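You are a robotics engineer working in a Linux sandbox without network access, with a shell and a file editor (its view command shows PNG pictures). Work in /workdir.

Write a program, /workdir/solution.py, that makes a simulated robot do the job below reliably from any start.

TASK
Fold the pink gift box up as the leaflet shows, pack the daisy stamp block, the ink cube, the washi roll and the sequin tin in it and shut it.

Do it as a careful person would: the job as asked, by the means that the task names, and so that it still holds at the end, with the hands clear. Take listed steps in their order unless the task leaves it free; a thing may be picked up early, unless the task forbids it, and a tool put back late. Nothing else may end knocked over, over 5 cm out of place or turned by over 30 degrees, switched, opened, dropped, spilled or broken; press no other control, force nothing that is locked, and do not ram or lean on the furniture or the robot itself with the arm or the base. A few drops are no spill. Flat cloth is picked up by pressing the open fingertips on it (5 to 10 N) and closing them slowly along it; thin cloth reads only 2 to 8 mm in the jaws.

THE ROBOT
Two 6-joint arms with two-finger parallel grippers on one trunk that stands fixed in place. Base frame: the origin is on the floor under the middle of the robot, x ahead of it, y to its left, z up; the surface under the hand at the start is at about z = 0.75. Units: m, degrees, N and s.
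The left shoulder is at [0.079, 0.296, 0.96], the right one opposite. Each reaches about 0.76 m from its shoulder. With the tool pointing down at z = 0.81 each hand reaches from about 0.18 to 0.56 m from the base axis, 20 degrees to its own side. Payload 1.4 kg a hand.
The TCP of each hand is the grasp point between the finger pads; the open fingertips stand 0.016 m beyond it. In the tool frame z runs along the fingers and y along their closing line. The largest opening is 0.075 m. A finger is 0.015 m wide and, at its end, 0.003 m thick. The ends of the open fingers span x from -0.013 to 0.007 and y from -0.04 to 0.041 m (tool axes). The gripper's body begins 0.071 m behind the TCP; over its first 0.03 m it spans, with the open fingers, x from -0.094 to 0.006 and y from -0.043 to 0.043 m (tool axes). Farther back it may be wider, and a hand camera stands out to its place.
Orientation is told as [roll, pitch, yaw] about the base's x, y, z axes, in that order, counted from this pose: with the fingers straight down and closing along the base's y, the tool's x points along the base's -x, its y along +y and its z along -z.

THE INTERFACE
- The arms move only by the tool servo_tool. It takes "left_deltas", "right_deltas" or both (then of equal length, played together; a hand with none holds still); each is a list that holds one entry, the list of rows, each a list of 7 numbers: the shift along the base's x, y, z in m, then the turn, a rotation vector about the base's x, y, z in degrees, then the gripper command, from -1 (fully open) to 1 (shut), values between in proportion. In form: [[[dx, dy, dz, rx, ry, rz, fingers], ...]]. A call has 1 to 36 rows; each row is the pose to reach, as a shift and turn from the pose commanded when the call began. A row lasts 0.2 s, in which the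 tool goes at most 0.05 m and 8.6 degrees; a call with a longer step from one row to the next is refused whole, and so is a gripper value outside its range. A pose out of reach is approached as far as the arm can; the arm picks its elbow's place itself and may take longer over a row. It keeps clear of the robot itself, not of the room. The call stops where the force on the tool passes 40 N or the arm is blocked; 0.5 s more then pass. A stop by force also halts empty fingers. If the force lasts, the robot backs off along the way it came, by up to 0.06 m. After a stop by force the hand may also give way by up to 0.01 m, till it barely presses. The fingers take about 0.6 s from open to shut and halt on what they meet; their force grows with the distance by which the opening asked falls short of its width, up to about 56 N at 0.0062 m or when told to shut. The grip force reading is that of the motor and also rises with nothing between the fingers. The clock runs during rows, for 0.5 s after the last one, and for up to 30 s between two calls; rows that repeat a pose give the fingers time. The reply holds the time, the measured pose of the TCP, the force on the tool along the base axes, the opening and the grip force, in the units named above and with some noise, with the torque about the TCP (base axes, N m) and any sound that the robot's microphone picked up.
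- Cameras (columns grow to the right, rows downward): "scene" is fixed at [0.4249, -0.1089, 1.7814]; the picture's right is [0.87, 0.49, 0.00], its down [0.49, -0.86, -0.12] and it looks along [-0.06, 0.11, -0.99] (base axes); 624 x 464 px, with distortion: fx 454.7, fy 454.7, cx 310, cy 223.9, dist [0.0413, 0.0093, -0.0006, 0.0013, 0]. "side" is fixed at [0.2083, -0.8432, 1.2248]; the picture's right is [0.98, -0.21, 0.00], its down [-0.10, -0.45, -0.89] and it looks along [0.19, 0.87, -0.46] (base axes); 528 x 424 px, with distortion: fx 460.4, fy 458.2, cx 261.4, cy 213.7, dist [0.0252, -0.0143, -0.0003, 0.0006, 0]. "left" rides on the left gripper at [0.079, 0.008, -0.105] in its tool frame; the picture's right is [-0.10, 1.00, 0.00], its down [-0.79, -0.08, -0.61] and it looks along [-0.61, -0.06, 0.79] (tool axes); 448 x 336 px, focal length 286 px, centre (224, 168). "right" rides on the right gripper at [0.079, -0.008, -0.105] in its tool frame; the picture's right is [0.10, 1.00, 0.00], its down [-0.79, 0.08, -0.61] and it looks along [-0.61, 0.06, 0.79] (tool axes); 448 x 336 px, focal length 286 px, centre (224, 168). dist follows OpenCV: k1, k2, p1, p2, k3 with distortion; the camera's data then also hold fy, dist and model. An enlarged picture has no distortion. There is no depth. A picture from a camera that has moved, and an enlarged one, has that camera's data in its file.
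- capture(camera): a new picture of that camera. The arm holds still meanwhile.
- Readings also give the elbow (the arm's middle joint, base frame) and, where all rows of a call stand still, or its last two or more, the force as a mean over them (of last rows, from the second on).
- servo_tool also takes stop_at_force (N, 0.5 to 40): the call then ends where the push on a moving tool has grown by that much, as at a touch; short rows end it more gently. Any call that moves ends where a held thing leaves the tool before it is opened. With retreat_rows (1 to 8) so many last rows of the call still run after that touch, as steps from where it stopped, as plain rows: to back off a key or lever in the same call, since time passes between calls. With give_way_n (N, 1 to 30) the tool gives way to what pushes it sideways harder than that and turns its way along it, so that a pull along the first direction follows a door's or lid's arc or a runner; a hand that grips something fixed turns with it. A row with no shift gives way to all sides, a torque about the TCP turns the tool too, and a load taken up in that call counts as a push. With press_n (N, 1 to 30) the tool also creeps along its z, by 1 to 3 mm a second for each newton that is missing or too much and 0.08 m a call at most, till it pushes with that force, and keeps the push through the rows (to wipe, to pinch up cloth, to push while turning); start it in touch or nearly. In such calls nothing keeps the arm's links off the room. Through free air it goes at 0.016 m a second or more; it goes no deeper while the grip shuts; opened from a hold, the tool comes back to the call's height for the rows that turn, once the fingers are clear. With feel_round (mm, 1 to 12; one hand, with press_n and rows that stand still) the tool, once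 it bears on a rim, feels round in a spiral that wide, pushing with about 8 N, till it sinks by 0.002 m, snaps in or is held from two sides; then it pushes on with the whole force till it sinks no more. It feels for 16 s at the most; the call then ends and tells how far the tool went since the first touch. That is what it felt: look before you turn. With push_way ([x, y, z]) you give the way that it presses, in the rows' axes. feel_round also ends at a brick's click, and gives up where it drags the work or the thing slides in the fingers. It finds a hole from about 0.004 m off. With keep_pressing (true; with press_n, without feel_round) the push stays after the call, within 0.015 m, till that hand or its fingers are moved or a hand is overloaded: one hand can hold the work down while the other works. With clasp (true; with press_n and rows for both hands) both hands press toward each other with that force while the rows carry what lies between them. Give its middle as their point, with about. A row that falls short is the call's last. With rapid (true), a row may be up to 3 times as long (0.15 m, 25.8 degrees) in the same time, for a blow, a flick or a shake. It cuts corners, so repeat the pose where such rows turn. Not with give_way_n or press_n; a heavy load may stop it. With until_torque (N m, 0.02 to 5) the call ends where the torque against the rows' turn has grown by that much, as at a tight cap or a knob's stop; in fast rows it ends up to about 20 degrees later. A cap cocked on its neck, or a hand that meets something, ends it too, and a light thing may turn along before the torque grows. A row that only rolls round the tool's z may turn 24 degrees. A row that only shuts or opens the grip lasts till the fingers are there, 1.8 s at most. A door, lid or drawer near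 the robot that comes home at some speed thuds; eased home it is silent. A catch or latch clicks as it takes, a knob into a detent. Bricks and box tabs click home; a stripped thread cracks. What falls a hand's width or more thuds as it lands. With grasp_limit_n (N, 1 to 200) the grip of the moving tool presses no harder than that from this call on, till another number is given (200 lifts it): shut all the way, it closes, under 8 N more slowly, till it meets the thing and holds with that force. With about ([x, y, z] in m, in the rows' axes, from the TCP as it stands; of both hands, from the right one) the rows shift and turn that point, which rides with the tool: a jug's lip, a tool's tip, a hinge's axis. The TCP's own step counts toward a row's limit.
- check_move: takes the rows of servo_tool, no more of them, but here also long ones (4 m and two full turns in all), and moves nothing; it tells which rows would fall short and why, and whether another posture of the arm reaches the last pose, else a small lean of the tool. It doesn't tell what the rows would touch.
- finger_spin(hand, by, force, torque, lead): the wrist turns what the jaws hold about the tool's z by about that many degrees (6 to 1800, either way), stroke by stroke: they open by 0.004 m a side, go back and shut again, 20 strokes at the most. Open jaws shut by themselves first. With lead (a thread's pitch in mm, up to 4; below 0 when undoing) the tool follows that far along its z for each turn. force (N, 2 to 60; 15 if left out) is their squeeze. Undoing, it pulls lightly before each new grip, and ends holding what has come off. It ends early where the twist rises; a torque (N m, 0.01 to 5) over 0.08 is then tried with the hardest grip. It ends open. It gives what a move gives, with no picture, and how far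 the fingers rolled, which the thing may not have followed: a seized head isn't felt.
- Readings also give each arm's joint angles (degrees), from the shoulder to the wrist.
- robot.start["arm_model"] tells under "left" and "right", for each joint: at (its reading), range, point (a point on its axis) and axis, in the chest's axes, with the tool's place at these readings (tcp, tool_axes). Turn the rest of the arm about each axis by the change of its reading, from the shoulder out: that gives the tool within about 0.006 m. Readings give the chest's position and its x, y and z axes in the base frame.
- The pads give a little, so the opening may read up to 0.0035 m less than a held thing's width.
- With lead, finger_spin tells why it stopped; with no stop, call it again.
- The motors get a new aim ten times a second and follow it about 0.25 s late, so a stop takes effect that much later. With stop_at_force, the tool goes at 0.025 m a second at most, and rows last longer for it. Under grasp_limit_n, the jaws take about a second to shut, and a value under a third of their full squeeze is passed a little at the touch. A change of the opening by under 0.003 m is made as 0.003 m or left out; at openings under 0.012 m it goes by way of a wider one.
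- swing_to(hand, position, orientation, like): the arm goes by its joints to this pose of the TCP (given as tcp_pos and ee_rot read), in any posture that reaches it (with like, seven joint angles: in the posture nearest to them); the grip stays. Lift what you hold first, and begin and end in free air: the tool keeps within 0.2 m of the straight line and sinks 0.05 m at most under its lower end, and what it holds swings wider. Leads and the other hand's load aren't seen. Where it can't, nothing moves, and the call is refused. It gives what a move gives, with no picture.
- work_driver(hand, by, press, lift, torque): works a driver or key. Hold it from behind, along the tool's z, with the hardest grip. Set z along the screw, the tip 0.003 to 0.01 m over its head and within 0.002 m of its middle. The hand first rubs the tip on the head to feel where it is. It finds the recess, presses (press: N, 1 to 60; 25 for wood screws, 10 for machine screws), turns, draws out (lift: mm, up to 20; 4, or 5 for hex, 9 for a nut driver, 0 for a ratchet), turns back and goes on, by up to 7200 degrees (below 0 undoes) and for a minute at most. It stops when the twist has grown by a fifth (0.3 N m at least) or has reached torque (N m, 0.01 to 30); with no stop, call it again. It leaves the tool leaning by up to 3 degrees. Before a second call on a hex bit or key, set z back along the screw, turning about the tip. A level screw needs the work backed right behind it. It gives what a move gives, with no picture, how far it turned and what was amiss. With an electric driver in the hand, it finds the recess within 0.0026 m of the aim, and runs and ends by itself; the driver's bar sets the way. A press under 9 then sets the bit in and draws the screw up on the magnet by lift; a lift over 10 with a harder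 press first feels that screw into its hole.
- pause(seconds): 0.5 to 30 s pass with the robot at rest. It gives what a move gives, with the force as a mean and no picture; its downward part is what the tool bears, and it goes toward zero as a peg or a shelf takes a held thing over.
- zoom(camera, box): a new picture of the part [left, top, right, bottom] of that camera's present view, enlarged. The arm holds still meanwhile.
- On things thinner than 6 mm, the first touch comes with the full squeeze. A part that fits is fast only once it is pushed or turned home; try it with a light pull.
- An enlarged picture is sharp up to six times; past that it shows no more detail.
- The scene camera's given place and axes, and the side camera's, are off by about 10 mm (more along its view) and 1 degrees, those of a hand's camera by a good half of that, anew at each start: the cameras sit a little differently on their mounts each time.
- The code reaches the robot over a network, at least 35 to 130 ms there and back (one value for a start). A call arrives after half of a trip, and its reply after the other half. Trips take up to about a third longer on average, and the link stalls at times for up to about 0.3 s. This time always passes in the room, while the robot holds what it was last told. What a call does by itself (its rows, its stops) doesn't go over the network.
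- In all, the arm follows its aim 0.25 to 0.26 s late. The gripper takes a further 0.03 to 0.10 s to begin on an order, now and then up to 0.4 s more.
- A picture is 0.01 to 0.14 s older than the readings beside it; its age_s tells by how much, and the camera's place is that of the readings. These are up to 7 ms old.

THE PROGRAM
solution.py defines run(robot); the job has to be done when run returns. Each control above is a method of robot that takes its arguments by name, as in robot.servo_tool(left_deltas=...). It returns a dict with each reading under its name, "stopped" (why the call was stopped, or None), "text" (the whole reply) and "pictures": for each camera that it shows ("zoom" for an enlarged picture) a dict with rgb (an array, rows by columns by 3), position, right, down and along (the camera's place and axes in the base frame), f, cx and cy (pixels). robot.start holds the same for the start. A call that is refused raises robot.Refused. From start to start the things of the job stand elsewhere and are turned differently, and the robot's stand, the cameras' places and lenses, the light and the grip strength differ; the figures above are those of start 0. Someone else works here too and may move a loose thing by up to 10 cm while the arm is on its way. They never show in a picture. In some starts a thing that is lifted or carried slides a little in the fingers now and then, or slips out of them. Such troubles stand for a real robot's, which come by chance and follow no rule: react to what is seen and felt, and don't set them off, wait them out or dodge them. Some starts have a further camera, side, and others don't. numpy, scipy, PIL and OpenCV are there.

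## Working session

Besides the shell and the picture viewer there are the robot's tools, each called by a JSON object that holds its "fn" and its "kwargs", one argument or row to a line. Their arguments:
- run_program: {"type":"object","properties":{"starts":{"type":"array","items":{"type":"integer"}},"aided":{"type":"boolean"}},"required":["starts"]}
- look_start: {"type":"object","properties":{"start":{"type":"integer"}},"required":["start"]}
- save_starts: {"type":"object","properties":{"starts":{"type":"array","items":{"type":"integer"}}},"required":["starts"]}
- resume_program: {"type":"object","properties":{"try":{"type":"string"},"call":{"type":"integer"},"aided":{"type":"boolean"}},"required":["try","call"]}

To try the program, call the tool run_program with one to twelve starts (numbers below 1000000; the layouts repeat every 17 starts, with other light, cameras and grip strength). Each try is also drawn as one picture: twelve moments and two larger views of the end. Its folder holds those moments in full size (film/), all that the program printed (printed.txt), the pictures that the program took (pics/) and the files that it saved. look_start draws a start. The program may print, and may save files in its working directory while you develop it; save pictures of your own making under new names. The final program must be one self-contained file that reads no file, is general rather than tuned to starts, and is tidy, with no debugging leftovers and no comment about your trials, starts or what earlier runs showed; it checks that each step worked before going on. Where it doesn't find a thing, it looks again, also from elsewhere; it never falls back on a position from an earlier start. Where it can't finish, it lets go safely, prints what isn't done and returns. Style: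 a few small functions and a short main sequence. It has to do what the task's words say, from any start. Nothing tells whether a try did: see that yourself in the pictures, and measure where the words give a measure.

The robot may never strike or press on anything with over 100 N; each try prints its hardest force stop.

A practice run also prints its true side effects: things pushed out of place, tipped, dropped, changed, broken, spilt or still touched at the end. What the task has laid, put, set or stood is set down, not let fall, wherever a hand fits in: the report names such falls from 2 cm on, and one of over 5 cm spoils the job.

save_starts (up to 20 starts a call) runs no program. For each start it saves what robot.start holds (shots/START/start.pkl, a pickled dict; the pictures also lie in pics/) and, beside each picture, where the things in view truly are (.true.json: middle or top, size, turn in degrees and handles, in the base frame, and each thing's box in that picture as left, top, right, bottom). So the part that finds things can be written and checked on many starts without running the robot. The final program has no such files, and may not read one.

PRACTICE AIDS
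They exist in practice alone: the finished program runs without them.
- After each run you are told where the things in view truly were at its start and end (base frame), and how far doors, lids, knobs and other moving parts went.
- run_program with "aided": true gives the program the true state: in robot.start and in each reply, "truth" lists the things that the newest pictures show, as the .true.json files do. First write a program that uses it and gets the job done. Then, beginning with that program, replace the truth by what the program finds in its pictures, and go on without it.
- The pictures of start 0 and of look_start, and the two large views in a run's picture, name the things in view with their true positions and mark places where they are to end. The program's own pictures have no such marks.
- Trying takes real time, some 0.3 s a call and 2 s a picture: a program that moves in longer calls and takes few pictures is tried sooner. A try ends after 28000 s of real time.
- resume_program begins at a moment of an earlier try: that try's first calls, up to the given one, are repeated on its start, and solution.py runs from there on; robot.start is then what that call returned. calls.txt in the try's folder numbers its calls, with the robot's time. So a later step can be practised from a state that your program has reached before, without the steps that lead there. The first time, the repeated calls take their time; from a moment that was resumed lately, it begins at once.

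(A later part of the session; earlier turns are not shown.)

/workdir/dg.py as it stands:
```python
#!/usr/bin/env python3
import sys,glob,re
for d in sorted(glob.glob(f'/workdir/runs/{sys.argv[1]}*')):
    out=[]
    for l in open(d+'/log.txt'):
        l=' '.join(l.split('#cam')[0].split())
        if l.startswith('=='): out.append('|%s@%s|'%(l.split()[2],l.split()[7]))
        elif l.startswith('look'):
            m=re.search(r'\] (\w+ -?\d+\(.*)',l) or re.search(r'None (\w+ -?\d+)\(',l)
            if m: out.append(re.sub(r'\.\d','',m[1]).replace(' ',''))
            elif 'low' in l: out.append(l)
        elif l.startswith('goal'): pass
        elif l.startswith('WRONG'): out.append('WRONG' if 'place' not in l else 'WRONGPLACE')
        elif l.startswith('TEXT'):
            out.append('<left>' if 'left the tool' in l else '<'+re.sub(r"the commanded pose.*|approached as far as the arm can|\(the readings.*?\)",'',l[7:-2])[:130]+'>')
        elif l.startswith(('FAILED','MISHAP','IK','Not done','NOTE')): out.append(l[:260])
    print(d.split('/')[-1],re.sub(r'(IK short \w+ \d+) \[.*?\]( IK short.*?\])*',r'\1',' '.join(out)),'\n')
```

{"fn": "run_program", "kwargs": {
  "starts": [14,11,3,8,0,1,2,5,6,7],
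  "aided": true
}}

```text
start 14: the program ran to its end; ended at 1111 s after 473 calls; force stops 0; side effects: none; picture: runs/093_start14/film.png
truly, at the start (base frame, m): pink gift box middle [0.51, -0.159, 0.751], turned 166.0 degrees; daisy stamp block middle [0.635, 0.144, 0.768], turned -128.0 degrees; pink gift box inside top [0.509, -0.16, 0.753], turned 166.0 degrees; ink cube middle [0.581, 0.085, 0.768], turned -138.0 degrees; washi roll middle [0.568, 0.205, 0.768], turned 48.0 degrees; sequin tin middle [0.514, 0.145, 0.767], turned -122.0 degrees; pink gift box right side middle [0.393, -0.129, 0.751], turned to 0.0 degrees (shut 90.0, open 0.0); pink gift box right back ear middle [0.366, -0.236, 0.751], turned to 0.0 degrees (shut 90.0, open 0.0); pink gift box right front ear middle [0.421, -0.02, 0.751], turned to -0.0 degrees (shut 90.0, open 0.0); pink gift box right lid wing middle [0.349, -0.344, 0.751], turned to 0.0 degrees (shut 90.0, open 0.0); pink gift box back wall middle [0.483, -0.266, 0.751], turned to -0.0 degrees (shut 90.0, open 0.0); pink gift box front wall middle [0.537, -0.051, 0.751], turned to -0.0 degrees (shut 90.0, open 0.0); pink gift box wall top middle [0.544, -0.025, 0.751], turned to -0.0 degrees (shut 90.0, open 0.0); pink gift box inner wall middle [0.55, 0.001, 0.751], turned to 0.0 degrees (shut 90.0, open 0.0); pink gift box lid middle [0.457, -0.368, 0.751], turned to 0.0 degrees (shut 90.0, open 0.0); pink gift box left side middle [0.627, -0.188, 0.751], turned to 0.0 degrees (shut 90.0, open 0.0)
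truly, at the end (base frame, m): pink gift box middle [0.382, -0.226, 0.751], turned 169.0 degrees; daisy stamp block middle [0.635, 0.144, 0.768], turned -128.0 degrees; pink gift box inside top [0.382, -0.227, 0.753], turned 169.0 degrees; ink cube middle [0.581, 0.085, 0.768], turned -138.0 degrees; washi roll middle [0.568, 0.205, 0.768], turned 48.0 degrees; sequin tin middle [0.514, 0.145, 0.767], turned -122.0 degrees; pink gift box lid flap middle [0.319, -0.537, 0.752], turned to 0.0 degrees (shut 90.0, open 0.0); pink gift box right lid wing middle [0.23, -0.419, 0.752], turned to -0.0 degrees (shut 90.0, open 0.0); pink gift box lid middle [0.339, -0.438, 0.752], turned to -0.2 degrees (shut 90.0, open 0.0); pink gift box left lid wing middle [0.447, -0.463, 0.752], turned to 0.0 degrees (shut 90.0, open 0.0); pink gift box right back ear middle [0.297, -0.294, 0.776], turned to 89.0 degrees (shut 90.0, open 0.0); pink gift box back wall middle [0.36, -0.334, 0.752], turned to 0.2 degrees (shut 90.0, open 0.0); pink gift box left back ear middle [0.434, -0.323, 0.776], turned to 86.6 degrees (shut 90.0, open 0.0); pink gift box right side middle [0.287, -0.207, 0.776], turned to 89.2 degrees (shut 90.0, open 0.0); pink gift box left side middle [0.477, -0.245, 0.776], turned to 89.2 degrees (shut 90.0, open 0.0)
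truly, parts that move: pink gift box right side turns from 90 (shut) to 0 (open) degrees: 0 at the start, 0 to 144.4 on the way, 89.2 at the end; pink gift box right back ear turns from 90 (shut) to 0 (open) degrees: 0 at the start, -23.2 to 149.9 on the way, 89 at the end; pink gift box right front ear turns from 90 (shut) to 0 (open) degrees: -0 at the start, -23.3 to 141.3 on the way, 89.6 at the end; pink gift box right lid wing turns from 90 (shut) to 0 (open) degrees: 0 at the start, 0 to 0 on the way, -0 at the end; pink gift box back wall turns from 90 (shut) to 0 (open) degrees: -0 at the start, -0.2 to 0.2 on the way, 0.2 at the end; pink gift box front wall turns from 90 (shut) to 0 (open) degrees: -0 at the start, -0.1 to 91.2 on the way, 89.4 at the end; pink gift box wall top turns from 90 (shut) to 0 (open) degrees: -0 at the start, -0 to 98.2 on the way, 88.5 at the end; pink gift box inner wall turns from 90 (shut) to 0 (open) degrees: 0 at the start, -0.1 to 108.7 on the way, 90.7 at the end

start 11: the program ran to its end; ended at 1120 s after 511 calls; force stops 1, the hardest at 40 N; side effects: none; picture: runs/093_start11/film.png
truly, at the start (base frame, m): pink gift box middle [0.488, -0.3, 0.751], turned 168.0 degrees; daisy stamp block middle [0.515, 0.005, 0.768], turned 150.0 degrees; pink gift box inside top [0.488, -0.302, 0.753], turned 168.0 degrees; ink cube middle [0.449, 0.05, 0.768], turned 140.0 degrees; washi roll middle [0.565, 0.08, 0.768], turned -34.0 degrees; sequin tin middle [0.499, 0.125, 0.767], turned 156.0 degrees; pink gift box right side middle [0.37, -0.276, 0.751], turned to 0.0 degrees (shut 90.0, open 0.0); pink gift box right front ear middle [0.392, -0.165, 0.751], turned to -0.0 degrees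 (shut 90.0, open 0.0); pink gift box right back ear middle [0.348, -0.384, 0.751], turned to 0.0 degrees (shut 90.0, open 0.0); pink gift box front wall middle [0.51, -0.191, 0.751], turned to -0.0 degrees (shut 90.0, open 0.0); pink gift box back wall middle [0.466, -0.408, 0.751], turned to -0.0 degrees (shut 90.0, open 0.0); pink gift box wall top middle [0.516, -0.165, 0.751], turned to -0.0 degrees (shut 90.0, open 0.0); pink gift box inner wall middle [0.521, -0.138, 0.751], turned to 0.0 degrees (shut 90.0, open 0.0); pink gift box right lid wing middle [0.335, -0.493, 0.751], turned to 0.0 degrees (shut 90.0, open 0.0); pink gift box lid middle [0.444, -0.512, 0.751], turned to 0.0 degrees (shut 90.0, open 0.0); pink gift box left side middle [0.606, -0.324, 0.751], turned to 0.0 degrees (shut 90.0, open 0.0)
truly, at the end (base frame, m): pink gift box middle [0.404, -0.104, 0.755], turned 161.0 degrees; daisy stamp block middle [0.504, 0.01, 0.768], turned 150.0 degrees; pink gift box inside top [0.404, -0.106, 0.756], turned 161.0 degrees; ink cube middle [0.448, 0.05, 0.768], turned 140.0 degrees; washi roll middle [0.564, 0.08, 0.768], turned -34.0 degrees; sequin tin middle [0.498, 0.125, 0.767], turned 156.0 degrees; pink gift box lid flap middle [0.301, -0.4, 0.79], turned to 0.5 degrees (shut 90.0, open 0.0); pink gift box lid middle [0.334, -0.306, 0.774], turned to -1.8 degrees (shut 90.0, open 0.0); pink gift box right lid wing middle [0.228, -0.273, 0.774], turned to 0.0 degrees (shut 90.0, open 0.0); pink gift box left lid wing middle [0.437, -0.346, 0.774], turned to 0.1 degrees (shut 90.0, open 0.0); pink gift box back wall middle [0.368, -0.208, 0.756], turned to 13.4 degrees (shut 90.0, open 0.0); pink gift box right back ear middle [0.309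, -0.161, 0.777], turned to 87.2 degrees (shut 90.0, open 0.0); pink gift box left back ear middle [0.444, -0.21, 0.779], turned to 84.6 degrees (shut 90.0, open 0.0)
truly, parts that move: pink gift box right side turns from 90 (shut) to 0 (open) degrees: 0 at the start, 0 to 143.4 on the way, 85.7 at the end; pink gift box right front ear turns from 90 (shut) to 0 (open) degrees: -0 at the start, -20.7 to 142.7 on the way, 83.9 at the end; pink gift box right back ear turns from 90 (shut) to 0 (open) degrees: 0 at the start, -20.7 to 148.5 on the way, 87.2 at the end; pink gift box front wall turns from 90 (shut) to 0 (open) degrees: -0 at the start, -0.1 to 90.6 on the way, 37.9 at the end; pink gift box back wall turns from 90 (shut) to 0 (open) degrees: -0 at the start, -0.1 to 48.9 on the way, 13.4 at the end; pink gift box wall top turns from 90 (shut) to 0 (open) degrees: -0 at the start, -0 to 60.3 on the way, 29.1 at the end; pink gift box inner wall turns from 90 (shut) to 0 (open) degrees: 0 at the start, 0 to 127.8 on the way, 75.5 at the end; pink gift box right lid wing turns from 90 (shut) to 0 (open) degrees: 0 at the start, 0 to 0 on the way, 0 at the end

start 3: the program ran to its end; ended at 1139 s after 493 calls; force stops 1, the hardest at 40 N; side effects: none; picture: runs/093_start3/film.png
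truly, at the start (base frame, m): pink gift box middle [0.552, -0.21, 0.751], turned 159.0 degrees; daisy stamp block middle [0.492, 0.154, 0.768], turned -45.0 degrees; pink gift box inside top [0.551, -0.212, 0.753], turned 159.0 degrees; ink cube middle [0.544, 0.093, 0.768], turned -55.0 degrees; washi roll middle [0.424, 0.095, 0.768], turned 131.0 degrees; sequin tin middle [0.476, 0.034, 0.767], turned -39.0 degrees; order board middle [0.484, 0.094, 0.754], turned -49.0 degrees; pink gift box right back ear middle [0.4, -0.27, 0.751], turned to 0.0 degrees (shut 90.0, open 0.0); pink gift box right side middle [0.439, -0.167, 0.751], turned to 0.0 degrees (shut 90.0, open 0.0); pink gift box right front ear middle [0.479, -0.062, 0.751], turned to -0.0 degrees (shut 90.0, open 0.0); pink gift box right lid wing middle [0.37, -0.375, 0.751], turned to 0.0 degrees (shut 90.0, open 0.0); pink gift box back wall middle [0.512, -0.313, 0.751], turned to -0.0 degrees (shut 90.0, open 0.0); pink gift box lid middle [0.475, -0.412, 0.751], turned to 0.0 degrees (shut 90.0, open 0.0); pink gift box front wall middle [0.591, -0.106, 0.751], turned to -0.0 degrees (shut 90.0, open 0.0); pink gift box wall top middle [0.601, -0.081, 0.751], turned to -0.0 degrees (shut 90.0, open 0.0); pink gift box inner wall middle [0.611, -0.056, 0.751], turned to 0.0 degrees (shut 90.0, open 0.0)
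truly, at the end (base frame, m): pink gift box middle [0.421, -0.036, 0.767], turned 167.0 degrees; daisy stamp block middle [0.493, 0.16, 0.768], turned -45.0 degrees; pink gift box inside top [0.421, -0.038, 0.768], turned 167.0 degrees; ink cube middle [0.545, 0.098, 0.768], turned -55.0 degrees; washi roll middle [0.425, 0.1, 0.768], turned 132.0 degrees; sequin tin middle [0.478, 0.04, 0.767], turned -39.0 degrees; pink gift box lid flap middle [0.348, -0.344, 0.752], turned to 0.6 degrees (shut 90.0, open 0.0); pink gift box right lid wing middle [0.263, -0.223, 0.752], turned to -0.0 degrees (shut 90.0, open 0.0); pink gift box lid middle [0.372, -0.246, 0.752], turned to -0.5 degrees (shut 90.0, open 0.0); pink gift box left lid wing middle [0.478, -0.274, 0.752], turned to 0.1 degrees (shut 90.0, open 0.0)
truly, parts that move: pink gift box right back ear turns from 90 (shut) to 0 (open) degrees: 0 at the start, -21.2 to 150.2 on the way, 88.1 at the end; pink gift box right side turns from 90 (shut) to 0 (open) degrees: 0 at the start, 0 to 143.7 on the way, 85.8 at the end; pink gift box right front ear turns from 90 (shut) to 0 (open) degrees: -0 at the start, -21.3 to 147.2 on the way, 83.4 at the end; pink gift box right lid wing turns from 90 (shut) to 0 (open) degrees: 0 at the start, 0 to 0 on the way, -0 at the end; pink gift box back wall turns from 90 (shut) to 0 (open) degrees: -0 at the start, -0.1 to 46.9 on the way, 10.6 at the end; pink gift box lid turns from 90 (shut) to 0 (open) degrees: 0 at the start, -1.7 to 12.4 on the way, -0.5 at the end; pink gift box front wall turns from 90 (shut) to 0 (open) degrees: -0 at the start, -0.1 to 90.6 on the way, 38.4 at the end; pink gift box wall top turns from 90 (shut) to 0 (open) degrees: -0 at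 the start, -0 to 61 on the way, 28.8 at the end

start 8: the program ran to its end; ended at 1784 s after 846 calls; force stops 2, the hardest at 40 N; side effects: none; picture: runs/093_start8/film.png
truly, at the start (base frame, m): pink gift box middle [0.367, -0.228, 0.751], turned 179.0 degrees; daisy stamp block middle [0.442, 0.105, 0.768], turned -127.0 degrees; pink gift box inside top [0.367, -0.23, 0.753], turned 179.0 degrees; ink cube middle [0.39, 0.044, 0.768], turned -137.0 degrees; washi roll middle [0.374, 0.164, 0.768], turned 49.0 degrees; sequin tin middle [0.322, 0.103, 0.767], turned -121.0 degrees; pink gift box right front ear middle [0.249, -0.113, 0.751], turned to -0.0 degrees (shut 90.0, open 0.0); pink gift box front wall middle [0.37, -0.117, 0.751], turned to -0.0 degrees (shut 90.0, open 0.0); pink gift box wall top middle [0.37, -0.09, 0.751], turned to -0.0 degrees (shut 90.0, open 0.0); pink gift box right side middle [0.247, -0.225, 0.751], turned to 0.0 degrees (shut 90.0, open 0.0); pink gift box inner wall middle [0.371, -0.063, 0.751], turned to 0.0 degrees (shut 90.0, open 0.0); pink gift box left front ear middle [0.49, -0.118, 0.751], turned to -0.0 degrees (shut 90.0, open 0.0); pink gift box right back ear middle [0.245, -0.336, 0.751], turned to 0.0 degrees (shut 90.0, open 0.0); pink gift box back wall middle [0.365, -0.339, 0.751], turned to -0.0 degrees (shut 90.0, open 0.0); pink gift box left side middle [0.488, -0.231, 0.751], turned to 0.0 degrees (shut 90.0, open 0.0); order board middle [0.382, 0.104, 0.754], turned -131.0 degrees
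truly, at the end (base frame, m): pink gift box middle [0.384, -0.144, 0.751], turned -176.0 degrees; daisy stamp block middle [0.345, -0.17, 0.763], turned -178.0 degrees; pink gift box inside top [0.384, -0.146, 0.753], turned -176.0 degrees; ink cube middle [0.422, -0.158, 0.763], turned -160.0 degrees; washi roll middle [0.342, -0.11, 0.763], turned 2.0 degrees; sequin tin middle [0.422, -0.107, 0.762], turned -148.0 degrees; pink gift box right back ear middle [0.319, -0.232, 0.776], turned to 89.4 degrees (shut 90.0, open 0.0); pink gift box back wall middle [0.389, -0.232, 0.776], turned to 87.5 degrees (shut 90.0, open 0.0); pink gift box left back ear middle [0.458, -0.223, 0.776], turned to 89.4 degrees (shut 90.0, open 0.0); pink gift box right lid wing middle [0.293, -0.155, 0.777], turned to 91.8 degrees (shut 90.0, open 0.0); pink gift box right side middle [0.287, -0.15, 0.776], turned to 89.6 degrees (shut 90.0, open 0.0); pink gift box lid middle [0.384, -0.151, 0.796], turned to 94.8 degrees (shut 90.0, open 0.0); gift box leaflet middle [0.624, -0.327, 0.883], turned -88.0 degrees
truly, parts that move: pink gift box right front ear turns from 90 (shut) to 0 (open) degrees: -0 at the start, -14.1 to 147.6 on the way, 89.6 at the end; pink gift box front wall turns from 90 (shut) to 0 (open) degrees: -0 at the start, -0.1 to 91.2 on the way, 89.4 at the end; pink gift box wall top turns from 90 (shut) to 0 (open) degrees: -0 at the start, -0 to 97.5 on the way, 90.3 at the end; pink gift box right side turns from 90 (shut) to 0 (open) degrees: 0 at the start, 0 to 141.2 on the way, 89.6 at the end; pink gift box inner wall turns from 90 (shut) to 0 (open) degrees: 0 at the start, 0 to 109.3 on the way, 88.9 at the end; pink gift box left front ear turns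 from 90 (shut) to 0 (open) degrees: -0 at the start, -14.9 to 146.4 on the way, 89.6 at the end; pink gift box right back ear turns from 90 (shut) to 0 (open) degrees: 0 at the start, -14 to 151.8 on the way, 89.4 at the end; pink gift box back wall turns from 90 (shut) to 0 (open) degrees: -0 at the start, -0.3 to 90.5 on the way, 87.5 at the end

start 0: the program ran to its end; ended at 1491 s after 657 calls; force stops 0; side effects: none; picture: runs/093_start0/film.png
truly, at the start (base frame, m): pink gift box middle [0.388, -0.09, 0.751], turned 160.0 degrees; daisy stamp block middle [0.505, 0.271, 0.768], turned -105.0 degrees; pink gift box inside top [0.387, -0.091, 0.753], turned 160.0 degrees; ink cube middle [0.478, 0.195, 0.768], turned -115.0 degrees; washi roll middle [0.42, 0.301, 0.768], turned 70.0 degrees; sequin tin middle [0.393, 0.225, 0.767], turned -99.0 degrees; pink gift box right side middle [0.275, -0.048, 0.751], turned to 0.0 degrees (shut 90.0, open 0.0); pink gift box right front ear middle [0.314, 0.058, 0.751], turned to -0.0 degrees (shut 90.0, open 0.0); pink gift box right back ear middle [0.236, -0.151, 0.751], turned to 0.0 degrees (shut 90.0, open 0.0); order board middle [0.449, 0.248, 0.754], turned -109.0 degrees; pink gift box front wall middle [0.426, 0.014, 0.751], turned to -0.0 degrees (shut 90.0, open 0.0); pink gift box back wall middle [0.349, -0.194, 0.751], turned to -0.0 degrees (shut 90.0, open 0.0); pink gift box wall top middle [0.436, 0.04, 0.751], turned to -0.0 degrees (shut 90.0, open 0.0); pink gift box inner wall middle [0.445, 0.065, 0.751], turned to 0.0 degrees (shut 90.0, open 0.0); pink gift box right lid wing middle [0.207, -0.257, 0.751], turned to 0.0 degrees (shut 90.0, open 0.0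); pink gift box left side middle [0.501, -0.132, 0.751], turned to 0.0 degrees (shut 90.0, open 0.0)
truly, at the end (base frame, m): pink gift box middle [0.386, -0.157, 0.751], turned -175.0 degrees; daisy stamp block middle [0.339, -0.189, 0.763], turned -163.0 degrees; pink gift box inside top [0.387, -0.158, 0.753], turned -175.0 degrees; ink cube middle [0.423, -0.179, 0.763], turned -160.0 degrees; washi roll middle [0.341, -0.12, 0.763], turned -11.0 degrees; sequin tin middle [0.419, -0.123, 0.762], turned -137.0 degrees; pink gift box right back ear middle [0.324, -0.246, 0.776], turned to 89.4 degrees (shut 90.0, open 0.0); pink gift box back wall middle [0.394, -0.244, 0.776], turned to 87.9 degrees (shut 90.0, open 0.0); pink gift box right lid wing middle [0.296, -0.169, 0.777], turned to 92.8 degrees (shut 90.0, open 0.0); order board middle [0.448, 0.243, 0.754], turned -108.0 degrees; pink gift box right side middle [0.29, -0.165, 0.776], turned to 89.6 degrees (shut 90.0, open 0.0); pink gift box left back ear middle [0.463, -0.234, 0.776], turned to 89.4 degrees (shut 90.0, open 0.0); pink gift box lid middle [0.387, -0.163, 0.796], turned to 94.4 degrees (shut 90.0, open 0.0)
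truly, parts that move: pink gift box right side turns from 90 (shut) to 0 (open) degrees: 0 at the start, 0 to 145 on the way, 89.6 at the end; pink gift box right front ear turns from 90 (shut) to 0 (open) degrees: -0 at the start, -24.9 to 148.3 on the way, 89.6 at the end; pink gift box right back ear turns from 90 (shut) to 0 (open) degrees: 0 at the start, -24.8 to 143.7 on the way, 89.4 at the end; pink gift box front wall turns from 90 (shut) to 0 (open) degrees: -0 at the start, -0.1 to 90.7 on the way, 89.4 at the end; pink gift box back wall turns from 90 (shut) to 0 (open) degrees: -0 at the start, -0.1 to 90.6 on the way, 87.9 at the end; pink gift box wall top turns from 90 (shut) to 0 (open) degrees: -0 at the start, -0 to 98.5 on the way, 87.2 at the end; pink gift box inner wall turns from 90 (shut) to 0 (open) degrees: 0 at the start, 0 to 109.4 on the way, 91.9 at the end; pink gift box right lid wing turns from 90 (shut) to 0 (open) degrees: 0 at the start, 0 to 156 on the way, 92.8 at the end

start 1: the program ran to its end; ended at 1518 s after 653 calls; force stops 0; side effects: none; picture: runs/093_start1/film.png
truly, at the start (base frame, m): pink gift box middle [0.393, -0.133, 0.751], turned -165.0 degrees; daisy stamp block middle [0.547, 0.223, 0.768], turned -144.0 degrees; pink gift box inside top [0.393, -0.135, 0.753], turned -165.0 degrees; ink cube middle [0.478, 0.181, 0.768], turned -154.0 degrees; washi roll middle [0.5, 0.299, 0.768], turned 32.0 degrees; sequin tin middle [0.431, 0.257, 0.767], turned -138.0 degrees; pink gift box right front ear middle [0.247, -0.055, 0.751], turned to -0.0 degrees (shut 90.0, open 0.0); pink gift box right side middle [0.276, -0.164, 0.751], turned to 0.0 degrees (shut 90.0, open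 0.0); pink gift box front wall middle [0.364, -0.026, 0.751], turned to -0.0 degrees (shut 90.0, open 0.0); pink gift box wall top middle [0.357, 0.0, 0.751], turned to -0.0 degrees (shut 90.0, open 0.0); pink gift box inner wall middle [0.35, 0.026, 0.751], turned to 0.0 degrees (shut 90.0, open 0.0); order board middle [0.489, 0.24, 0.754], turned -148.0 degrees; pink gift box right back ear middle [0.304, -0.271, 0.751], turned to 0.0 degrees (shut 90.0, open 0.0); pink gift box left front ear middle [0.48, 0.006, 0.751], turned to -0.0 degrees (shut 90.0, open 0.0); pink gift box back wall middle [0.421, -0.24, 0.751], turned to -0.0 degrees (shut 90.0, open 0.0); pink gift box left side middle [0.509, -0.102, 0.751], turned to 0.0 degrees (shut 90.0, open 0.0)
truly, at the end (base frame, m): pink gift box middle [0.384, -0.143, 0.751], turned 180.0 degrees; daisy stamp block middle [0.343, -0.167, 0.763], turned -180.0 degrees; pink gift box inside top [0.384, -0.145, 0.753], turned 180.0 degrees; ink cube middle [0.422, -0.163, 0.763], turned -165.0 degrees; washi roll middle [0.343, -0.107, 0.763], turned -48.0 degrees; sequin tin middle [0.424, -0.107, 0.762], turned 150.0 degrees; pink gift box right back ear middle [0.314, -0.226, 0.776], turned to 89.4 degrees (shut 90.0, open 0.0); pink gift box back wall middle [0.384, -0.23, 0.776], turned to 87.5 degrees (shut 90.0, open 0.0); pink gift box left back ear middle [0.453, -0.226, 0.776], turned to 89.4 degrees (shut 90.0, open 0.0); pink gift box right lid wing middle [0.293, -0.147, 0.777], turned to 92.6 degrees (shut 90.0, open 0.0); order board middle [0.488, 0.239, 0.754], turned -149.0 degrees; pink gift box right side middle [0.287, -0.143, 0.776], turned to 89.6 degrees (shut 90.0, open 0.0); pink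 gift box lid middle [0.384, -0.15, 0.796], turned to 94.8 degrees (shut 90.0, open 0.0)
truly, parts that move: pink gift box right front ear turns from 90 (shut) to 0 (open) degrees: -0 at the start, -22.9 to 148.7 on the way, 89.6 at the end; pink gift box right side turns from 90 (shut) to 0 (open) degrees: 0 at the start, 0 to 144.2 on the way, 89.6 at the end; pink gift box front wall turns from 90 (shut) to 0 (open) degrees: -0 at the start, -0.1 to 90.8 on the way, 89.4 at the end; pink gift box wall top turns from 90 (shut) to 0 (open) degrees: -0 at the start, -0 to 98.5 on the way, 91 at the end; pink gift box inner wall turns from 90 (shut) to 0 (open) degrees: 0 at the start, 0 to 109.7 on the way, 88.2 at the end; pink gift box right back ear turns from 90 (shut) to 0 (open) degrees: 0 at the start, -22.8 to 147.1 on the way, 89.4 at the end; pink gift box left front ear turns from 90 (shut) to 0 (open) degrees: -0 at the start, -17.6 to 144.8 on the way, 89.6 at the end; pink gift box back wall turns from 90 (shut) to 0 (open) degrees: -0 at the start, -0.1 to 90.5 on the way, 87.5 at the end

start 2: the program ran to its end; ended at 1848 s after 821 calls; force stops 0; side effects: none; picture: runs/093_start2/film.png
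truly, at the start (base frame, m): pink gift box middle [0.389, -0.09, 0.751], turned 149.0 degrees; daisy stamp block middle [0.49, 0.223, 0.768], turned -167.0 degrees; pink gift box inside top [0.388, -0.092, 0.753], turned 149.0 degrees; ink cube middle [0.411, 0.211, 0.768], turned -177.0 degrees; washi roll middle [0.476, 0.312, 0.768], turned 9.0 degrees; sequin tin middle [0.397, 0.3, 0.767], turned -161.0 degrees; pink gift box right side middle [0.286, -0.027, 0.751], turned to 0.0 degrees (shut 90.0, open 0.0); pink gift box right back ear middle [0.229, -0.122, 0.751], turned to 0.0 degrees (shut 90.0, open 0.0); pink gift box right front ear middle [0.345, 0.069, 0.751], turned to -0.0 degrees (shut 90.0, open 0.0); pink gift box back wall middle [0.331, -0.185, 0.751], turned to -0.0 degrees (shut 90.0, open 0.0); pink gift box front wall middle [0.447, 0.004, 0.751], turned to -0.0 degrees (shut 90.0, open 0.0); pink gift box wall top middle [0.461, 0.028, 0.751], turned to -0.0 degrees (shut 90.0, open 0.0); pink gift box right lid wing middle [0.18, -0.22, 0.751], turned to 0.0 degrees (shut 90.0, open 0.0); pink gift box inner wall middle [0.475, 0.051, 0.751], turned to -0.0 degrees (shut 90.0, open 0.0); pink gift box lid middle [0.276, -0.275, 0.751], turned to -0.0 degrees (shut 90.0, open 0.0); pink gift box left side middle [0.492, -0.153, 0.751], turned to 0.0 degrees (shut 90.0, open 0.0)
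truly, at the end (base frame, m): pink gift box middle [0.406, -0.117, 0.751], turned -173.0 degrees; daisy stamp block middle [0.363, -0.136, 0.763], turned 97.0 degrees; pink gift box inside top [0.406, -0.118, 0.753], turned -173.0 degrees; ink cube middle [0.439, -0.099, 0.763], turned 100.0 degrees; washi roll middle [0.357, -0.068, 0.763], turned -63.0 degrees; sequin tin middle [0.437, -0.058, 0.762], turned 126.0 degrees; pink gift box right back ear middle [0.346, -0.208, 0.776], turned to 89.4 degrees (shut 90.0, open 0.0); order board middle [0.443, 0.262, 0.754], turned -171.0 degrees; pink gift box back wall middle [0.416, -0.204, 0.776], turned to 87.0 degrees (shut 90.0, open 0.0); pink gift box right lid wing middle [0.316, -0.131, 0.788], turned to 93.7 degrees (shut 90.0, open 0.0); pink gift box right side middle [0.31, -0.128, 0.776], turned to 89.6 degrees (shut 90.0, open 0.0)
truly, parts that move: pink gift box right side turns from 90 (shut) to 0 (open) degrees: 0 at the start, 0 to 143 on the way, 89.6 at the end; pink gift box right back ear turns from 90 (shut) to 0 (open) degrees: 0 at the start, -19.6 to 148 on the way, 89.4 at the end; pink gift box right front ear turns from 90 (shut) to 0 (open) degrees: -0 at the start, -19.6 to 144.8 on the way, 89.6 at the end; pink gift box back wall turns from 90 (shut) to 0 (open) degrees: -0 at the start, -0.1 to 90.6 on the way, 87 at the end; pink gift box front wall turns from 90 (shut) to 0 (open) degrees: -0 at the start, -0.1 to 91 on the way, 89.4 at the end; pink gift box wall top turns from 90 (shut) to 0 (open) degrees: -0 at the start, -0 to 98.2 on the way, 93.1 at the end; pink gift box right lid wing turns from 90 (shut) to 0 (open) degrees: 0 at the start, 0 to 157.3 on the way, 93.7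 at the end; pink gift box inner wall turns from 90 (shut) to 0 (open) degrees: -0 at the start, -0.9 to 108.6 on the way, 86 at the end

start 5: the program ran to its end; ended at 1410 s after 621 calls; force stops 0; side effects: none; picture: runs/093_start5/film.png
truly, at the start (base frame, m): pink gift box middle [0.486, -0.206, 0.751], turned 171.0 degrees; daisy stamp block middle [0.509, 0.186, 0.768], turned 39.0 degrees; pink gift box inside top [0.486, -0.208, 0.753], turned 171.0 degrees; ink cube middle [0.574, 0.232, 0.768], turned 29.0 degrees; washi roll middle [0.561, 0.113, 0.768], turned -145.0 degrees; sequin tin middle [0.626, 0.159, 0.767], turned 45.0 degrees; pink gift box right side middle [0.367, -0.188, 0.751], turned to 0.0 degrees (shut 90.0, open 0.0); pink gift box right front ear middle [0.384, -0.077, 0.751], turned to -0.0 degrees (shut 90.0, open 0.0); pink gift box right back ear middle [0.351, -0.297, 0.751], turned to 0.0 degrees (shut 90.0, open 0.0); pink gift box front wall middle [0.503, -0.097, 0.751], turned to -0.0 degrees (shut 90.0, open 0.0); pink gift box wall top middle [0.507, -0.07, 0.751], turned to -0.0 degrees (shut 90.0, open 0.0); pink gift box inner wall middle [0.511, -0.043, 0.751], turned to 0.0 degrees (shut 90.0, open 0.0); pink gift box back wall middle [0.47, -0.316, 0.751], turned to -0.0 degrees (shut 90.0, open 0.0); pink gift box right lid wing middle [0.344, -0.407, 0.751], turned to 0.0 degrees (shut 90.0, open 0.0); pink gift box left side middle [0.605, -0.224, 0.751], turned to 0.0 degrees (shut 90.0, open 0.0); pink gift box left front ear middle [0.622, -0.113, 0.751], turned to -0.0 degrees (shut 90.0, open 0.0)
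truly, at the end (base frame, m): pink gift box middle [0.392, -0.156, 0.751], turned -179.0 degrees; daisy stamp block middle [0.346, -0.184, 0.763], turned 0.0 degrees; pink gift box inside top [0.392, -0.158, 0.753], turned -179.0 degrees; ink cube middle [0.426, -0.177, 0.763], turned 31.0 degrees; washi roll middle [0.347, -0.123, 0.763], turned 156.0 degrees; sequin tin middle [0.427, -0.127, 0.762], turned -9.0 degrees; pink gift box right back ear middle [0.323, -0.241, 0.776], turned to 89.4 degrees (shut 90.0, open 0.0); pink gift box back wall middle [0.393, -0.244, 0.776], turned to 87.5 degrees (shut 90.0, open 0.0); pink gift box left back ear middle [0.462, -0.238, 0.775], turned to 89.4 degrees (shut 90.0, open 0.0); pink gift box right lid wing middle [0.301, -0.162, 0.778], turned to 94.2 degrees (shut 90.0, open 0.0); pink gift box right side middle [0.295, -0.158, 0.776], turned to 89.6 degrees (shut 90.0, open 0.0); pink gift box lid middle [0.392, -0.163, 0.796], turned to 94.8 degrees (shut 90.0, open 0.0)
truly, parts that move: pink gift box right side turns from 90 (shut) to 0 (open) degrees: 0 at the start, 0 to 145.4 on the way, 89.6 at the end; pink gift box right front ear turns from 90 (shut) to 0 (open) degrees: -0 at the start, -25.9 to 146.5 on the way, 89.6 at the end; pink gift box right back ear turns from 90 (shut) to 0 (open) degrees: 0 at the start, -25.9 to 151.2 on the way, 89.4 at the end; pink gift box front wall turns from 90 (shut) to 0 (open) degrees: -0 at the start, -0 to 90.5 on the way, 89.5 at the end; pink gift box wall top turns from 90 (shut) to 0 (open) degrees: -0 at the start, -0 to 97.2 on the way, 81.9 at the end; pink gift box inner wall turns from 90 (shut) to 0 (open) degrees: 0 at the start, 0 to 108.3 on the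 way, 97.2 at the end; pink gift box back wall turns from 90 (shut) to 0 (open) degrees: -0 at the start, -0.2 to 90.5 on the way, 87.5 at the end; pink gift box right lid wing turns from 90 (shut) to 0 (open) degrees: 0 at the start, 0 to 158.1 on the way, 94.2 at the end

start 6: the program ran to its end; ended at 1815 s after 831 calls; force stops 3, the hardest at 70 N; side effects: none; picture: runs/093_start6/film.png
truly, at the start (base frame, m): pink gift box middle [0.411, -0.119, 0.751], turned -171.0 degrees; daisy stamp block middle [0.35, 0.221, 0.768], turned 65.0 degrees; pink gift box inside top [0.411, -0.12, 0.753], turned -171.0 degrees; ink cube middle [0.389, 0.291, 0.768], turned 55.0 degrees; washi roll middle [0.428, 0.177, 0.768], turned -119.0 degrees; sequin tin middle [0.467, 0.247, 0.767], turned 71.0 degrees; pink gift box right front ear middle [0.274, -0.027, 0.751], turned to -0.0 degrees (shut 90.0, open 0.0); pink gift box right side middle [0.292, -0.138, 0.751], turned to 0.0 degrees (shut 90.0, open 0.0); pink gift box front wall middle [0.394, -0.009, 0.751], turned to -0.0 degrees (shut 90.0, open 0.0); pink gift box wall top middle [0.389, 0.018, 0.751], turned to -0.0 degrees (shut 90.0, open 0.0); pink gift box inner wall middle [0.385, 0.044, 0.751], turned to 0.0 degrees (shut 90.0, open 0.0); order board middle [0.409, 0.234, 0.754], turned 61.0 degrees; pink gift box right back ear middle [0.309, -0.246, 0.751], turned to 0.0 degrees (shut 90.0, open 0.0); pink gift box left front ear middle [0.512, 0.011, 0.751], turned to -0.0 degrees (shut 90.0, open 0.0); pink gift box back wall middle [0.428, -0.228, 0.751], turned to -0.0 degrees (shut 90.0, open 0.0); pink gift box left side middle [0.53, -0.1, 0.751], turned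 to 0.0 degrees (shut 90.0, open 0.0)
truly, at the end (base frame, m): pink gift box middle [0.394, -0.088, 0.751], turned -165.0 degrees; daisy stamp block middle [0.351, -0.09, 0.763], turned 13.0 degrees; pink gift box inside top [0.394, -0.09, 0.753], turned -165.0 degrees; ink cube middle [0.424, -0.066, 0.763], turned 11.0 degrees; washi roll middle [0.34, -0.046, 0.763], turned -173.0 degrees; sequin tin middle [0.421, -0.025, 0.762], turned 19.0 degrees; pink gift box right lid wing middle [0.323, -0.177, 0.863], turned to 90.6 degrees (shut 90.0, open 0.0); order board middle [0.409, 0.234, 0.754], turned 61.0 degrees; pink gift box lid middle [0.416, -0.172, 0.866], turned to 57.7 degrees (shut 90.0, open 0.0); pink gift box right back ear middle [0.348, -0.187, 0.776], turned to 89.1 degrees (shut 90.0, open 0.0); pink gift box lid flap middle [0.407, -0.139, 0.961], turned to -7.2 degrees (shut 90.0, open 0.0); pink gift box back wall middle [0.42, -0.186, 0.771], turned to 53.1 degrees (shut 90.0, open 0.0)
truly, parts that move: pink gift box right front ear turns from 90 (shut) to 0 (open) degrees: -0 at the start, -23.4 to 143.1 on the way, 89.6 at the end; pink gift box right side turns from 90 (shut) to 0 (open) degrees: 0 at the start, 0 to 144.4 on the way, 89.2 at the end; pink gift box front wall turns from 90 (shut) to 0 (open) degrees: -0 at the start, -0.1 to 91 on the way, 89.4 at the end; pink gift box wall top turns from 90 (shut) to 0 (open) degrees: -0 at the start, -0 to 97.6 on the way, 85 at the end; pink gift box inner wall turns from 90 (shut) to 0 (open) degrees: 0 at the start, -0.1 to 112.2 on the way, 93.9 at the end; pink gift box right back ear turns from 90 (shut) to 0 (open) degrees: 0 at the start, -23.3 to 152 on the way, 89.1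 at the end; pink gift box left front ear turns from 90 (shut) to 0 (open) degrees: -0 at the start, -10 to 148.4 on the way, 89.6 at the end; pink gift box back wall turns from 90 (shut) to 0 (open) degrees: -0 at the start, -0.4 to 90.6 on the way, 53.1 at the end

start 7: the program ran to its end; ended at 1257 s after 553 calls; force stops 0; side effects: none; picture: runs/093_start7/film.png
truly, at the start (base frame, m): pink gift box middle [0.435, -0.116, 0.751], turned 172.0 degrees; daisy stamp block middle [0.45, 0.257, 0.768], turned -80.0 degrees; pink gift box inside top [0.435, -0.117, 0.753], turned 172.0 degrees; ink cube middle [0.459, 0.177, 0.768], turned -90.0 degrees; washi roll middle [0.36, 0.246, 0.768], turned 96.0 degrees; sequin tin middle [0.369, 0.167, 0.767], turned -74.0 degrees; pink gift box right side middle [0.315, -0.098, 0.751], turned to 0.0 degrees (shut 90.0, open 0.0); pink gift box right front ear middle [0.332, 0.013, 0.751], turned to -0.0 degrees (shut 90.0, open 0.0); order board middle [0.409, 0.212, 0.754], turned -84.0 degrees; pink gift box right back ear middle [0.299, -0.207, 0.751], turned to 0.0 degrees (shut 90.0, open 0.0); pink gift box front wall middle [0.451, -0.006, 0.751], turned to -0.0 degrees (shut 90.0, open 0.0); pink gift box wall top middle [0.455, 0.021, 0.751], turned to -0.0 degrees (shut 90.0, open 0.0); pink gift box inner wall middle [0.459, 0.048, 0.751], turned to 0.0 degrees (shut 90.0, open 0.0); pink gift box back wall middle [0.419, -0.225, 0.751], turned to -0.0 degrees (shut 90.0, open 0.0); pink gift box right lid wing middle [0.293, -0.316, 0.751], turned to 0.0 degrees (shut 90.0, open 0.0); pink gift box left side middle [0.554, -0.133, 0.751], turned to 0.0 degrees (shut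 90.0, open 0.0)
truly, at the end (base frame, m): pink gift box middle [0.376, -0.156, 0.751], turned 178.0 degrees; daisy stamp block middle [0.333, -0.145, 0.763], turned -170.0 degrees; pink gift box inside top [0.376, -0.157, 0.753], turned 178.0 degrees; ink cube middle [0.411, -0.174, 0.763], turned -167.0 degrees; washi roll middle [0.335, -0.098, 0.776], turned 4.0 degrees; sequin tin middle [0.372, 0.164, 0.767], turned -73.0 degrees; pink gift box lid flap middle [0.369, -0.414, 0.886], turned to 70.1 degrees (shut 90.0, open 0.0); pink gift box right lid wing middle [0.28, -0.341, 0.84], turned to 92.8 degrees (shut 90.0, open 0.0); pink gift box lid middle [0.371, -0.351, 0.822], turned to -0.4 degrees (shut 90.0, open 0.0); pink gift box left lid wing middle [0.461, -0.346, 0.84], turned to 94.8 degrees (shut 90.0, open 0.0); pink gift box right back ear middle [0.304, -0.238, 0.776], turned to 88.2 degrees (shut 90.0, open 0.0); pink gift box back wall middle [0.373, -0.262, 0.765], turned to 33.3 degrees (shut 90.0, open 0.0); pink gift box left back ear middle [0.443, -0.242, 0.776], turned to 87.4 degrees (shut 90.0, open 0.0); order board middle [0.413, 0.207, 0.754], turned -83.0 degrees; pink gift box right side middle [0.279, -0.153, 0.776], turned to 88.9 degrees (shut 90.0, open 0.0)
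truly, parts that move: pink gift box right side turns from 90 (shut) to 0 (open) degrees: 0 at the start, 0 to 146.4 on the way, 88.9 at the end; pink gift box right front ear turns from 90 (shut) to 0 (open) degrees: -0 at the start, -27.9 to 146.4 on the way, 89.6 at the end; pink gift box right back ear turns from 90 (shut) to 0 (open) degrees: 0 at the start, -27.9 to 148.3 on the way, 88.2 at the end; pink gift box front wall turns from 90 (shut) to 0 (open) degrees: -0 at the start, -0.1 to 90.6 on the way, 89.4 at the end; pink gift box wall top turns from 90 (shut) to 0 (open) degrees: -0 at the start, -0 to 98.6 on the way, 84.7 at the end; pink gift box inner wall turns from 90 (shut) to 0 (open) degrees: 0 at the start, 0 to 109 on the way, 94.5 at the end; pink gift box back wall turns from 90 (shut) to 0 (open) degrees: -0 at the start, -0.1 to 33.4 on the way, 33.3 at the end; pink gift box right lid wing turns from 90 (shut) to 0 (open) degrees: 0 at the start, 0 to 155 on the way, 92.8 at the end
```

```bash
cd /workdir && ./dg.py 093 | sed 's/<left>//g; s/  */ /g' | cut -c1-1500
```

```text
093_start0 |0@97| fs30(29) fs65(65) fs84(84) ns24(24)base0(?) ns44(43)base0(?) ns75(73)base0(?) ns86(86)base0(?) |1@377| nbe86(85)ns86(86) fbe88(87)fs83(83) nfe88(88)ns87(?) IK short left 3 ffe86(86)fs83(82) |2@595| top17(18) <heard: click, click> front88(?)top82(?)inner97(?) |3@718| fw32(31) fw37(35) fw63(62) fw94(93) nw32(31)lid0(0) nw65(64)lid0(0) nw93(93)lid0(0) flap32(32) flap61(61) flap70(69) |4@1114| back33(33) |5@1194| NOTE not seen sequin tin NOTE not seen sequin tin NOTE not seen sequin tin NOTE not seen sequin tin NOTE not seen sequin tin NOTE not seen sequin tin |6@1353| back32(32) lid92(94)back88(87)flap86(?) |7@1491| 

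093_start1 |0@100| IK short right 2 fs23(23) IK short right 2 fs37(37) fs80(79) fs85(84) ns23(23)base-0(?) ns40(39)base-0(?) ns74(73)base-0(?) ns86(86)base-0(?) |1@428| nbe87(87)ns85(85) fbe86(85)fs83(83) nfe90(88)ns87(?) ffe86(86)fs84(83) |2@671| top21(19) <heard: click, click> front92(?)top82(?)inner97(?) |3@814| fw30(30) fw51(50) fw91(91) nw31(32)lid-0(0) nw63(63)lid-0(0) nw93(93)lid-1(0) flap33(31) flap60(59) flap72(70) |4@1163| back32(33) |5@1246| |6@1381| back31(32) lid91(94)back88(87)flap90(?) WRONG |7@1518| 

093_start11 |0@94| fs28(28) fs44(43) fs83(83) ns27(26)base0(?) ns40(39)base0(?) ns74(73)base0(?) ns85(85)base0(?) |1@381| nbe88(88)ns84(84) fbe86(85)fs82(?) nfe81(84)ns81(?) WRONG ffe87(86)fs79(78) fs84(83) |2@659| top27(4) WRONG <stopped in row 6 (left hand): the force on the tool passed its limit at 40 N ; > MISHAP the front wall did not lock | the left arm was held up ['raise_front', 'go', 'play'] front3(?)top21(?)inner5(?) front39(?)top48(?)inner52(?) front52(?)top72(?)inner25(?) front33(?)top52(?)inner60(?) FAILED fold_front Stuck('the front wall did not lock') 

093_start14 |0@97| fs27(27) fs54(54) fs83(83) ns26(25)base-0(?) ns48(48)base-0(?) ns76(75)base-0(?) ns86(86)base-0(?) |1@389| nbe89(89)ns84(85) fbe87(86)fs82(?) nfe92(83)ns88(?) WRONG ffe88(88)fs82(82) |2@644| top18(18) <heard: click, click> front86(?)top56(?)inner55(?) front86(?)top56(?)inner55(?) front86(?)top56(?)inner55(?) front86(?)top56(?)inner55(?) FAILED fold_front Stuck('the front wall did not lock') 

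093_start2 |0@97| fs26(26) fs52(52) fs82(82) fs86(85) ns18(17)base-0(?) ns31(31)base-0(?) ns50(50)base-0(?) ns75(74)base-0(?) ns85(85)base-0(?) |1@473| nbe88(88)ns84(84) fbe86(86)fs85(84) nfe87(86)ns86(?) ffe89(87)fs84(84) |2@708| top3(3) top19(19) <heard: click, click> front89(?)top56(?)inner55(?) front88(?)top82(?)inner97(?) |3@979| fw18(16) fw34(31) fw37(35) fw73(72) fw92(92) nw24(24)lid-1(0) nw60(59)lid-1(0) nw94(94)lid-0(0) flap27(27) flap56(55) flap70(68) |4@1411| back33(32) |5@1490| |6@1619| back33(32) lid87(?)back89(87)flap80(?) lid88(?)back87(86)flap90(?) lid89(?)back87(87)flap80(?) FAILED shut_lid Stuck('the lid does not stay shut') 

093_start3 |0@98| IK short right 9 fs32(32) IK short right 6 fs71(70) fs87(86) ns26(25)base0(?) ns39(39)base0(?) ns73(72)base0(?) IK short right 2 ns85(85)base-0(?) |1@403| nbe89(89)ns84(84) fbe86(86)fs85(?) nfe89(87)ns89(?) ffe84(83)fs71(70) fs88(87) |2@680| top26(5) WRONG front36(?)top48(?)inner52(?) front39(?)top49(?)inner54(?) <stopped in row 9 (right hand): the force on the tool passed its limit at 40 N ; > MISHAP the front wall did not lock | the left arm was held up ['raise_front_again', 'go', 'play'] front43(?)top62(?)inner41(?) front27(?)top51(?)inner75(?) FAILED fold_front Stuck('the front wall did not lock') 

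093_start5 |0@94| fs29(29) fs70(70) fs85(85) ns27(26)base0(?) ns47(46)base0(?) ns73(73)base0(?) ns86(86)base0(?) |1@376| nbe91(90)ns85(85) fbe86(85)fs86(?) nfe87(87)ns87(86) ffe88(87)fs87(85) |2@604| top23(7) WRONG <heard: click, click> front89(?)top82(?)inner97(?) |3@727| fw37(33) fw74(73) fw96(95) nw33(32)lid0(0) nw62(62)lid0(0) nw94(94)lid0(0) flap32(33) flap70(68) |4@1055| back35(33) |5@1152| |6@1287| back33(33) lid91(94)back88(87)flap86(?) WRONG |7@1410| 

093_start6 |0@97| IK short right 3 fs28(28) fs62(62) fs83(83) <stopped in row 24 (right hand): the force on the tool passed its limit at 40 N ; > MISHAP the far side would not stand up | the right arm was held up ['lay_over', 'play'] fs101(?) ns23(23)base-1(?) ns39(39)base-0(?) ns76(75)base-1(?) ns86(86)base-1(?) |1@409| nbe88(89)ns85(85) fbe86(87)fs82(?) nfe88(85)ns87(?) ffe89(88)fs83(82) |2@628| top19(17) <stopped in row 2 (left hand): the force on the tool passed its limit at 40 N ; > MISHAP the front wall did not lock | the left arm was held up ['roll_over', 'follow', 'go', 'play'] front54(?)top60(?)inner15(?) <stopped in row 2 (left hand): the force on the tool passed its limit at 70 N ; > MISHAP the front wall did not lock | the left arm was held up ['click_tabs', 'go', 'play'] front50(?)top57(?)inner58(?) <heard: click, click> front89(?)top83(?)inner98(?) |3@919| fw11(8) fw34(33) fw60(59) fw92(92) nw31(32)lid-1(0) nw68(67)lid-1(0) nw93(93)lid-1(0) flap33(32) flap70(68) |4@1256| back33(33) |5@1336| NOTE not seen daisy stamp block NOTE not seen daisy stamp block NOTE not seen ink cube NOTE not seen ink cube NOTE not seen ink cube NOTE moved or unseen washi roll True NOTE not seen sequin tin NOTE not seen sequin tin NOTE not seen sequin tin NOTE not seen daisy stamp block NOTE not seen daisy stamp block NOTE not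 seen daisy stamp block NOTE not seen ink cube NOTE not seen ink cube NOTE not seen ink cube NOTE not seen sequin tin NOTE not seen sequin tin NOTE not seen sequin

093_start7 |0@97| IK short right 3 fs30(30) fs70(69) fs85(84) ns24(24)base0(?) ns40(40)base0(?) ns73(73)base0(?) ns87(87)base0(?) |1@393| nbe87(88)ns85(86) fbe87(87)fs85(83) nfe86(87)ns87(87) ffe88(88)fs85(84) |2@629| top19(19) <heard: click, click> front89(?)top82(?)inner97(?) |3@762| fw35(31) fw69(66) fw96(94) nw31(31)lid0(0) nw64(65)lid0(0) nw92(92)lid0(0) flap29(32) flap72(69) |4@1063| back33(33) |5@1142| NOTE not seen washi roll NOTE not seen washi roll NOTE not seen washi roll NOTE not seen washi roll FAILED pack_things Stuck('the washi roll was not found') 

093_start8 |0@98| fs10(10) fs28(28) fs40(40) fs83(82) fs85(84) <stopped in row 1 (right hand): the force on the tool passed its limit at 40 N ; > MISHAP the near side would not stand up | the right arm was held up ['stroke', 'go', 'play'] ns0(0)base0(?) ns18(18)base0(?) ns34(33)base0(?) ns65(65)base0(?) ns85(84)base-0(?) |1@502| nbe90(90)ns83(83) fbe87(87)fs82(81) nfe90(87)ns86(?) ffe86(86)fs85(84) |2@763| top15(14) <stopped in row 2 (left hand): the force on the tool passed its limit at 40 N ; > MISHAP the front wall did not lock | the left arm was held up ['roll_over', 'follow', 'go', 'play'] front52(?)top43(?)inner40(23) WRONG <heard: click, click> front87(?)top82(80)inner97(?) |3@942| fw1(0) fw1(0) fw3(1) fw30(29) fw33(34) fw66(67) fw93(94) nw26(26)lid-0(0) nw59(57)lid-0(0) nw92(92)lid-0(0) flap30(29) flap65(63) |4@1429| back33(33) |5@1510| NOTE not seen daisy stamp block NOTE not seen daisy stamp block |6@1656| back32(33) lid91(94)back89(87)flap90(?) WRONG |7@1784| 
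```

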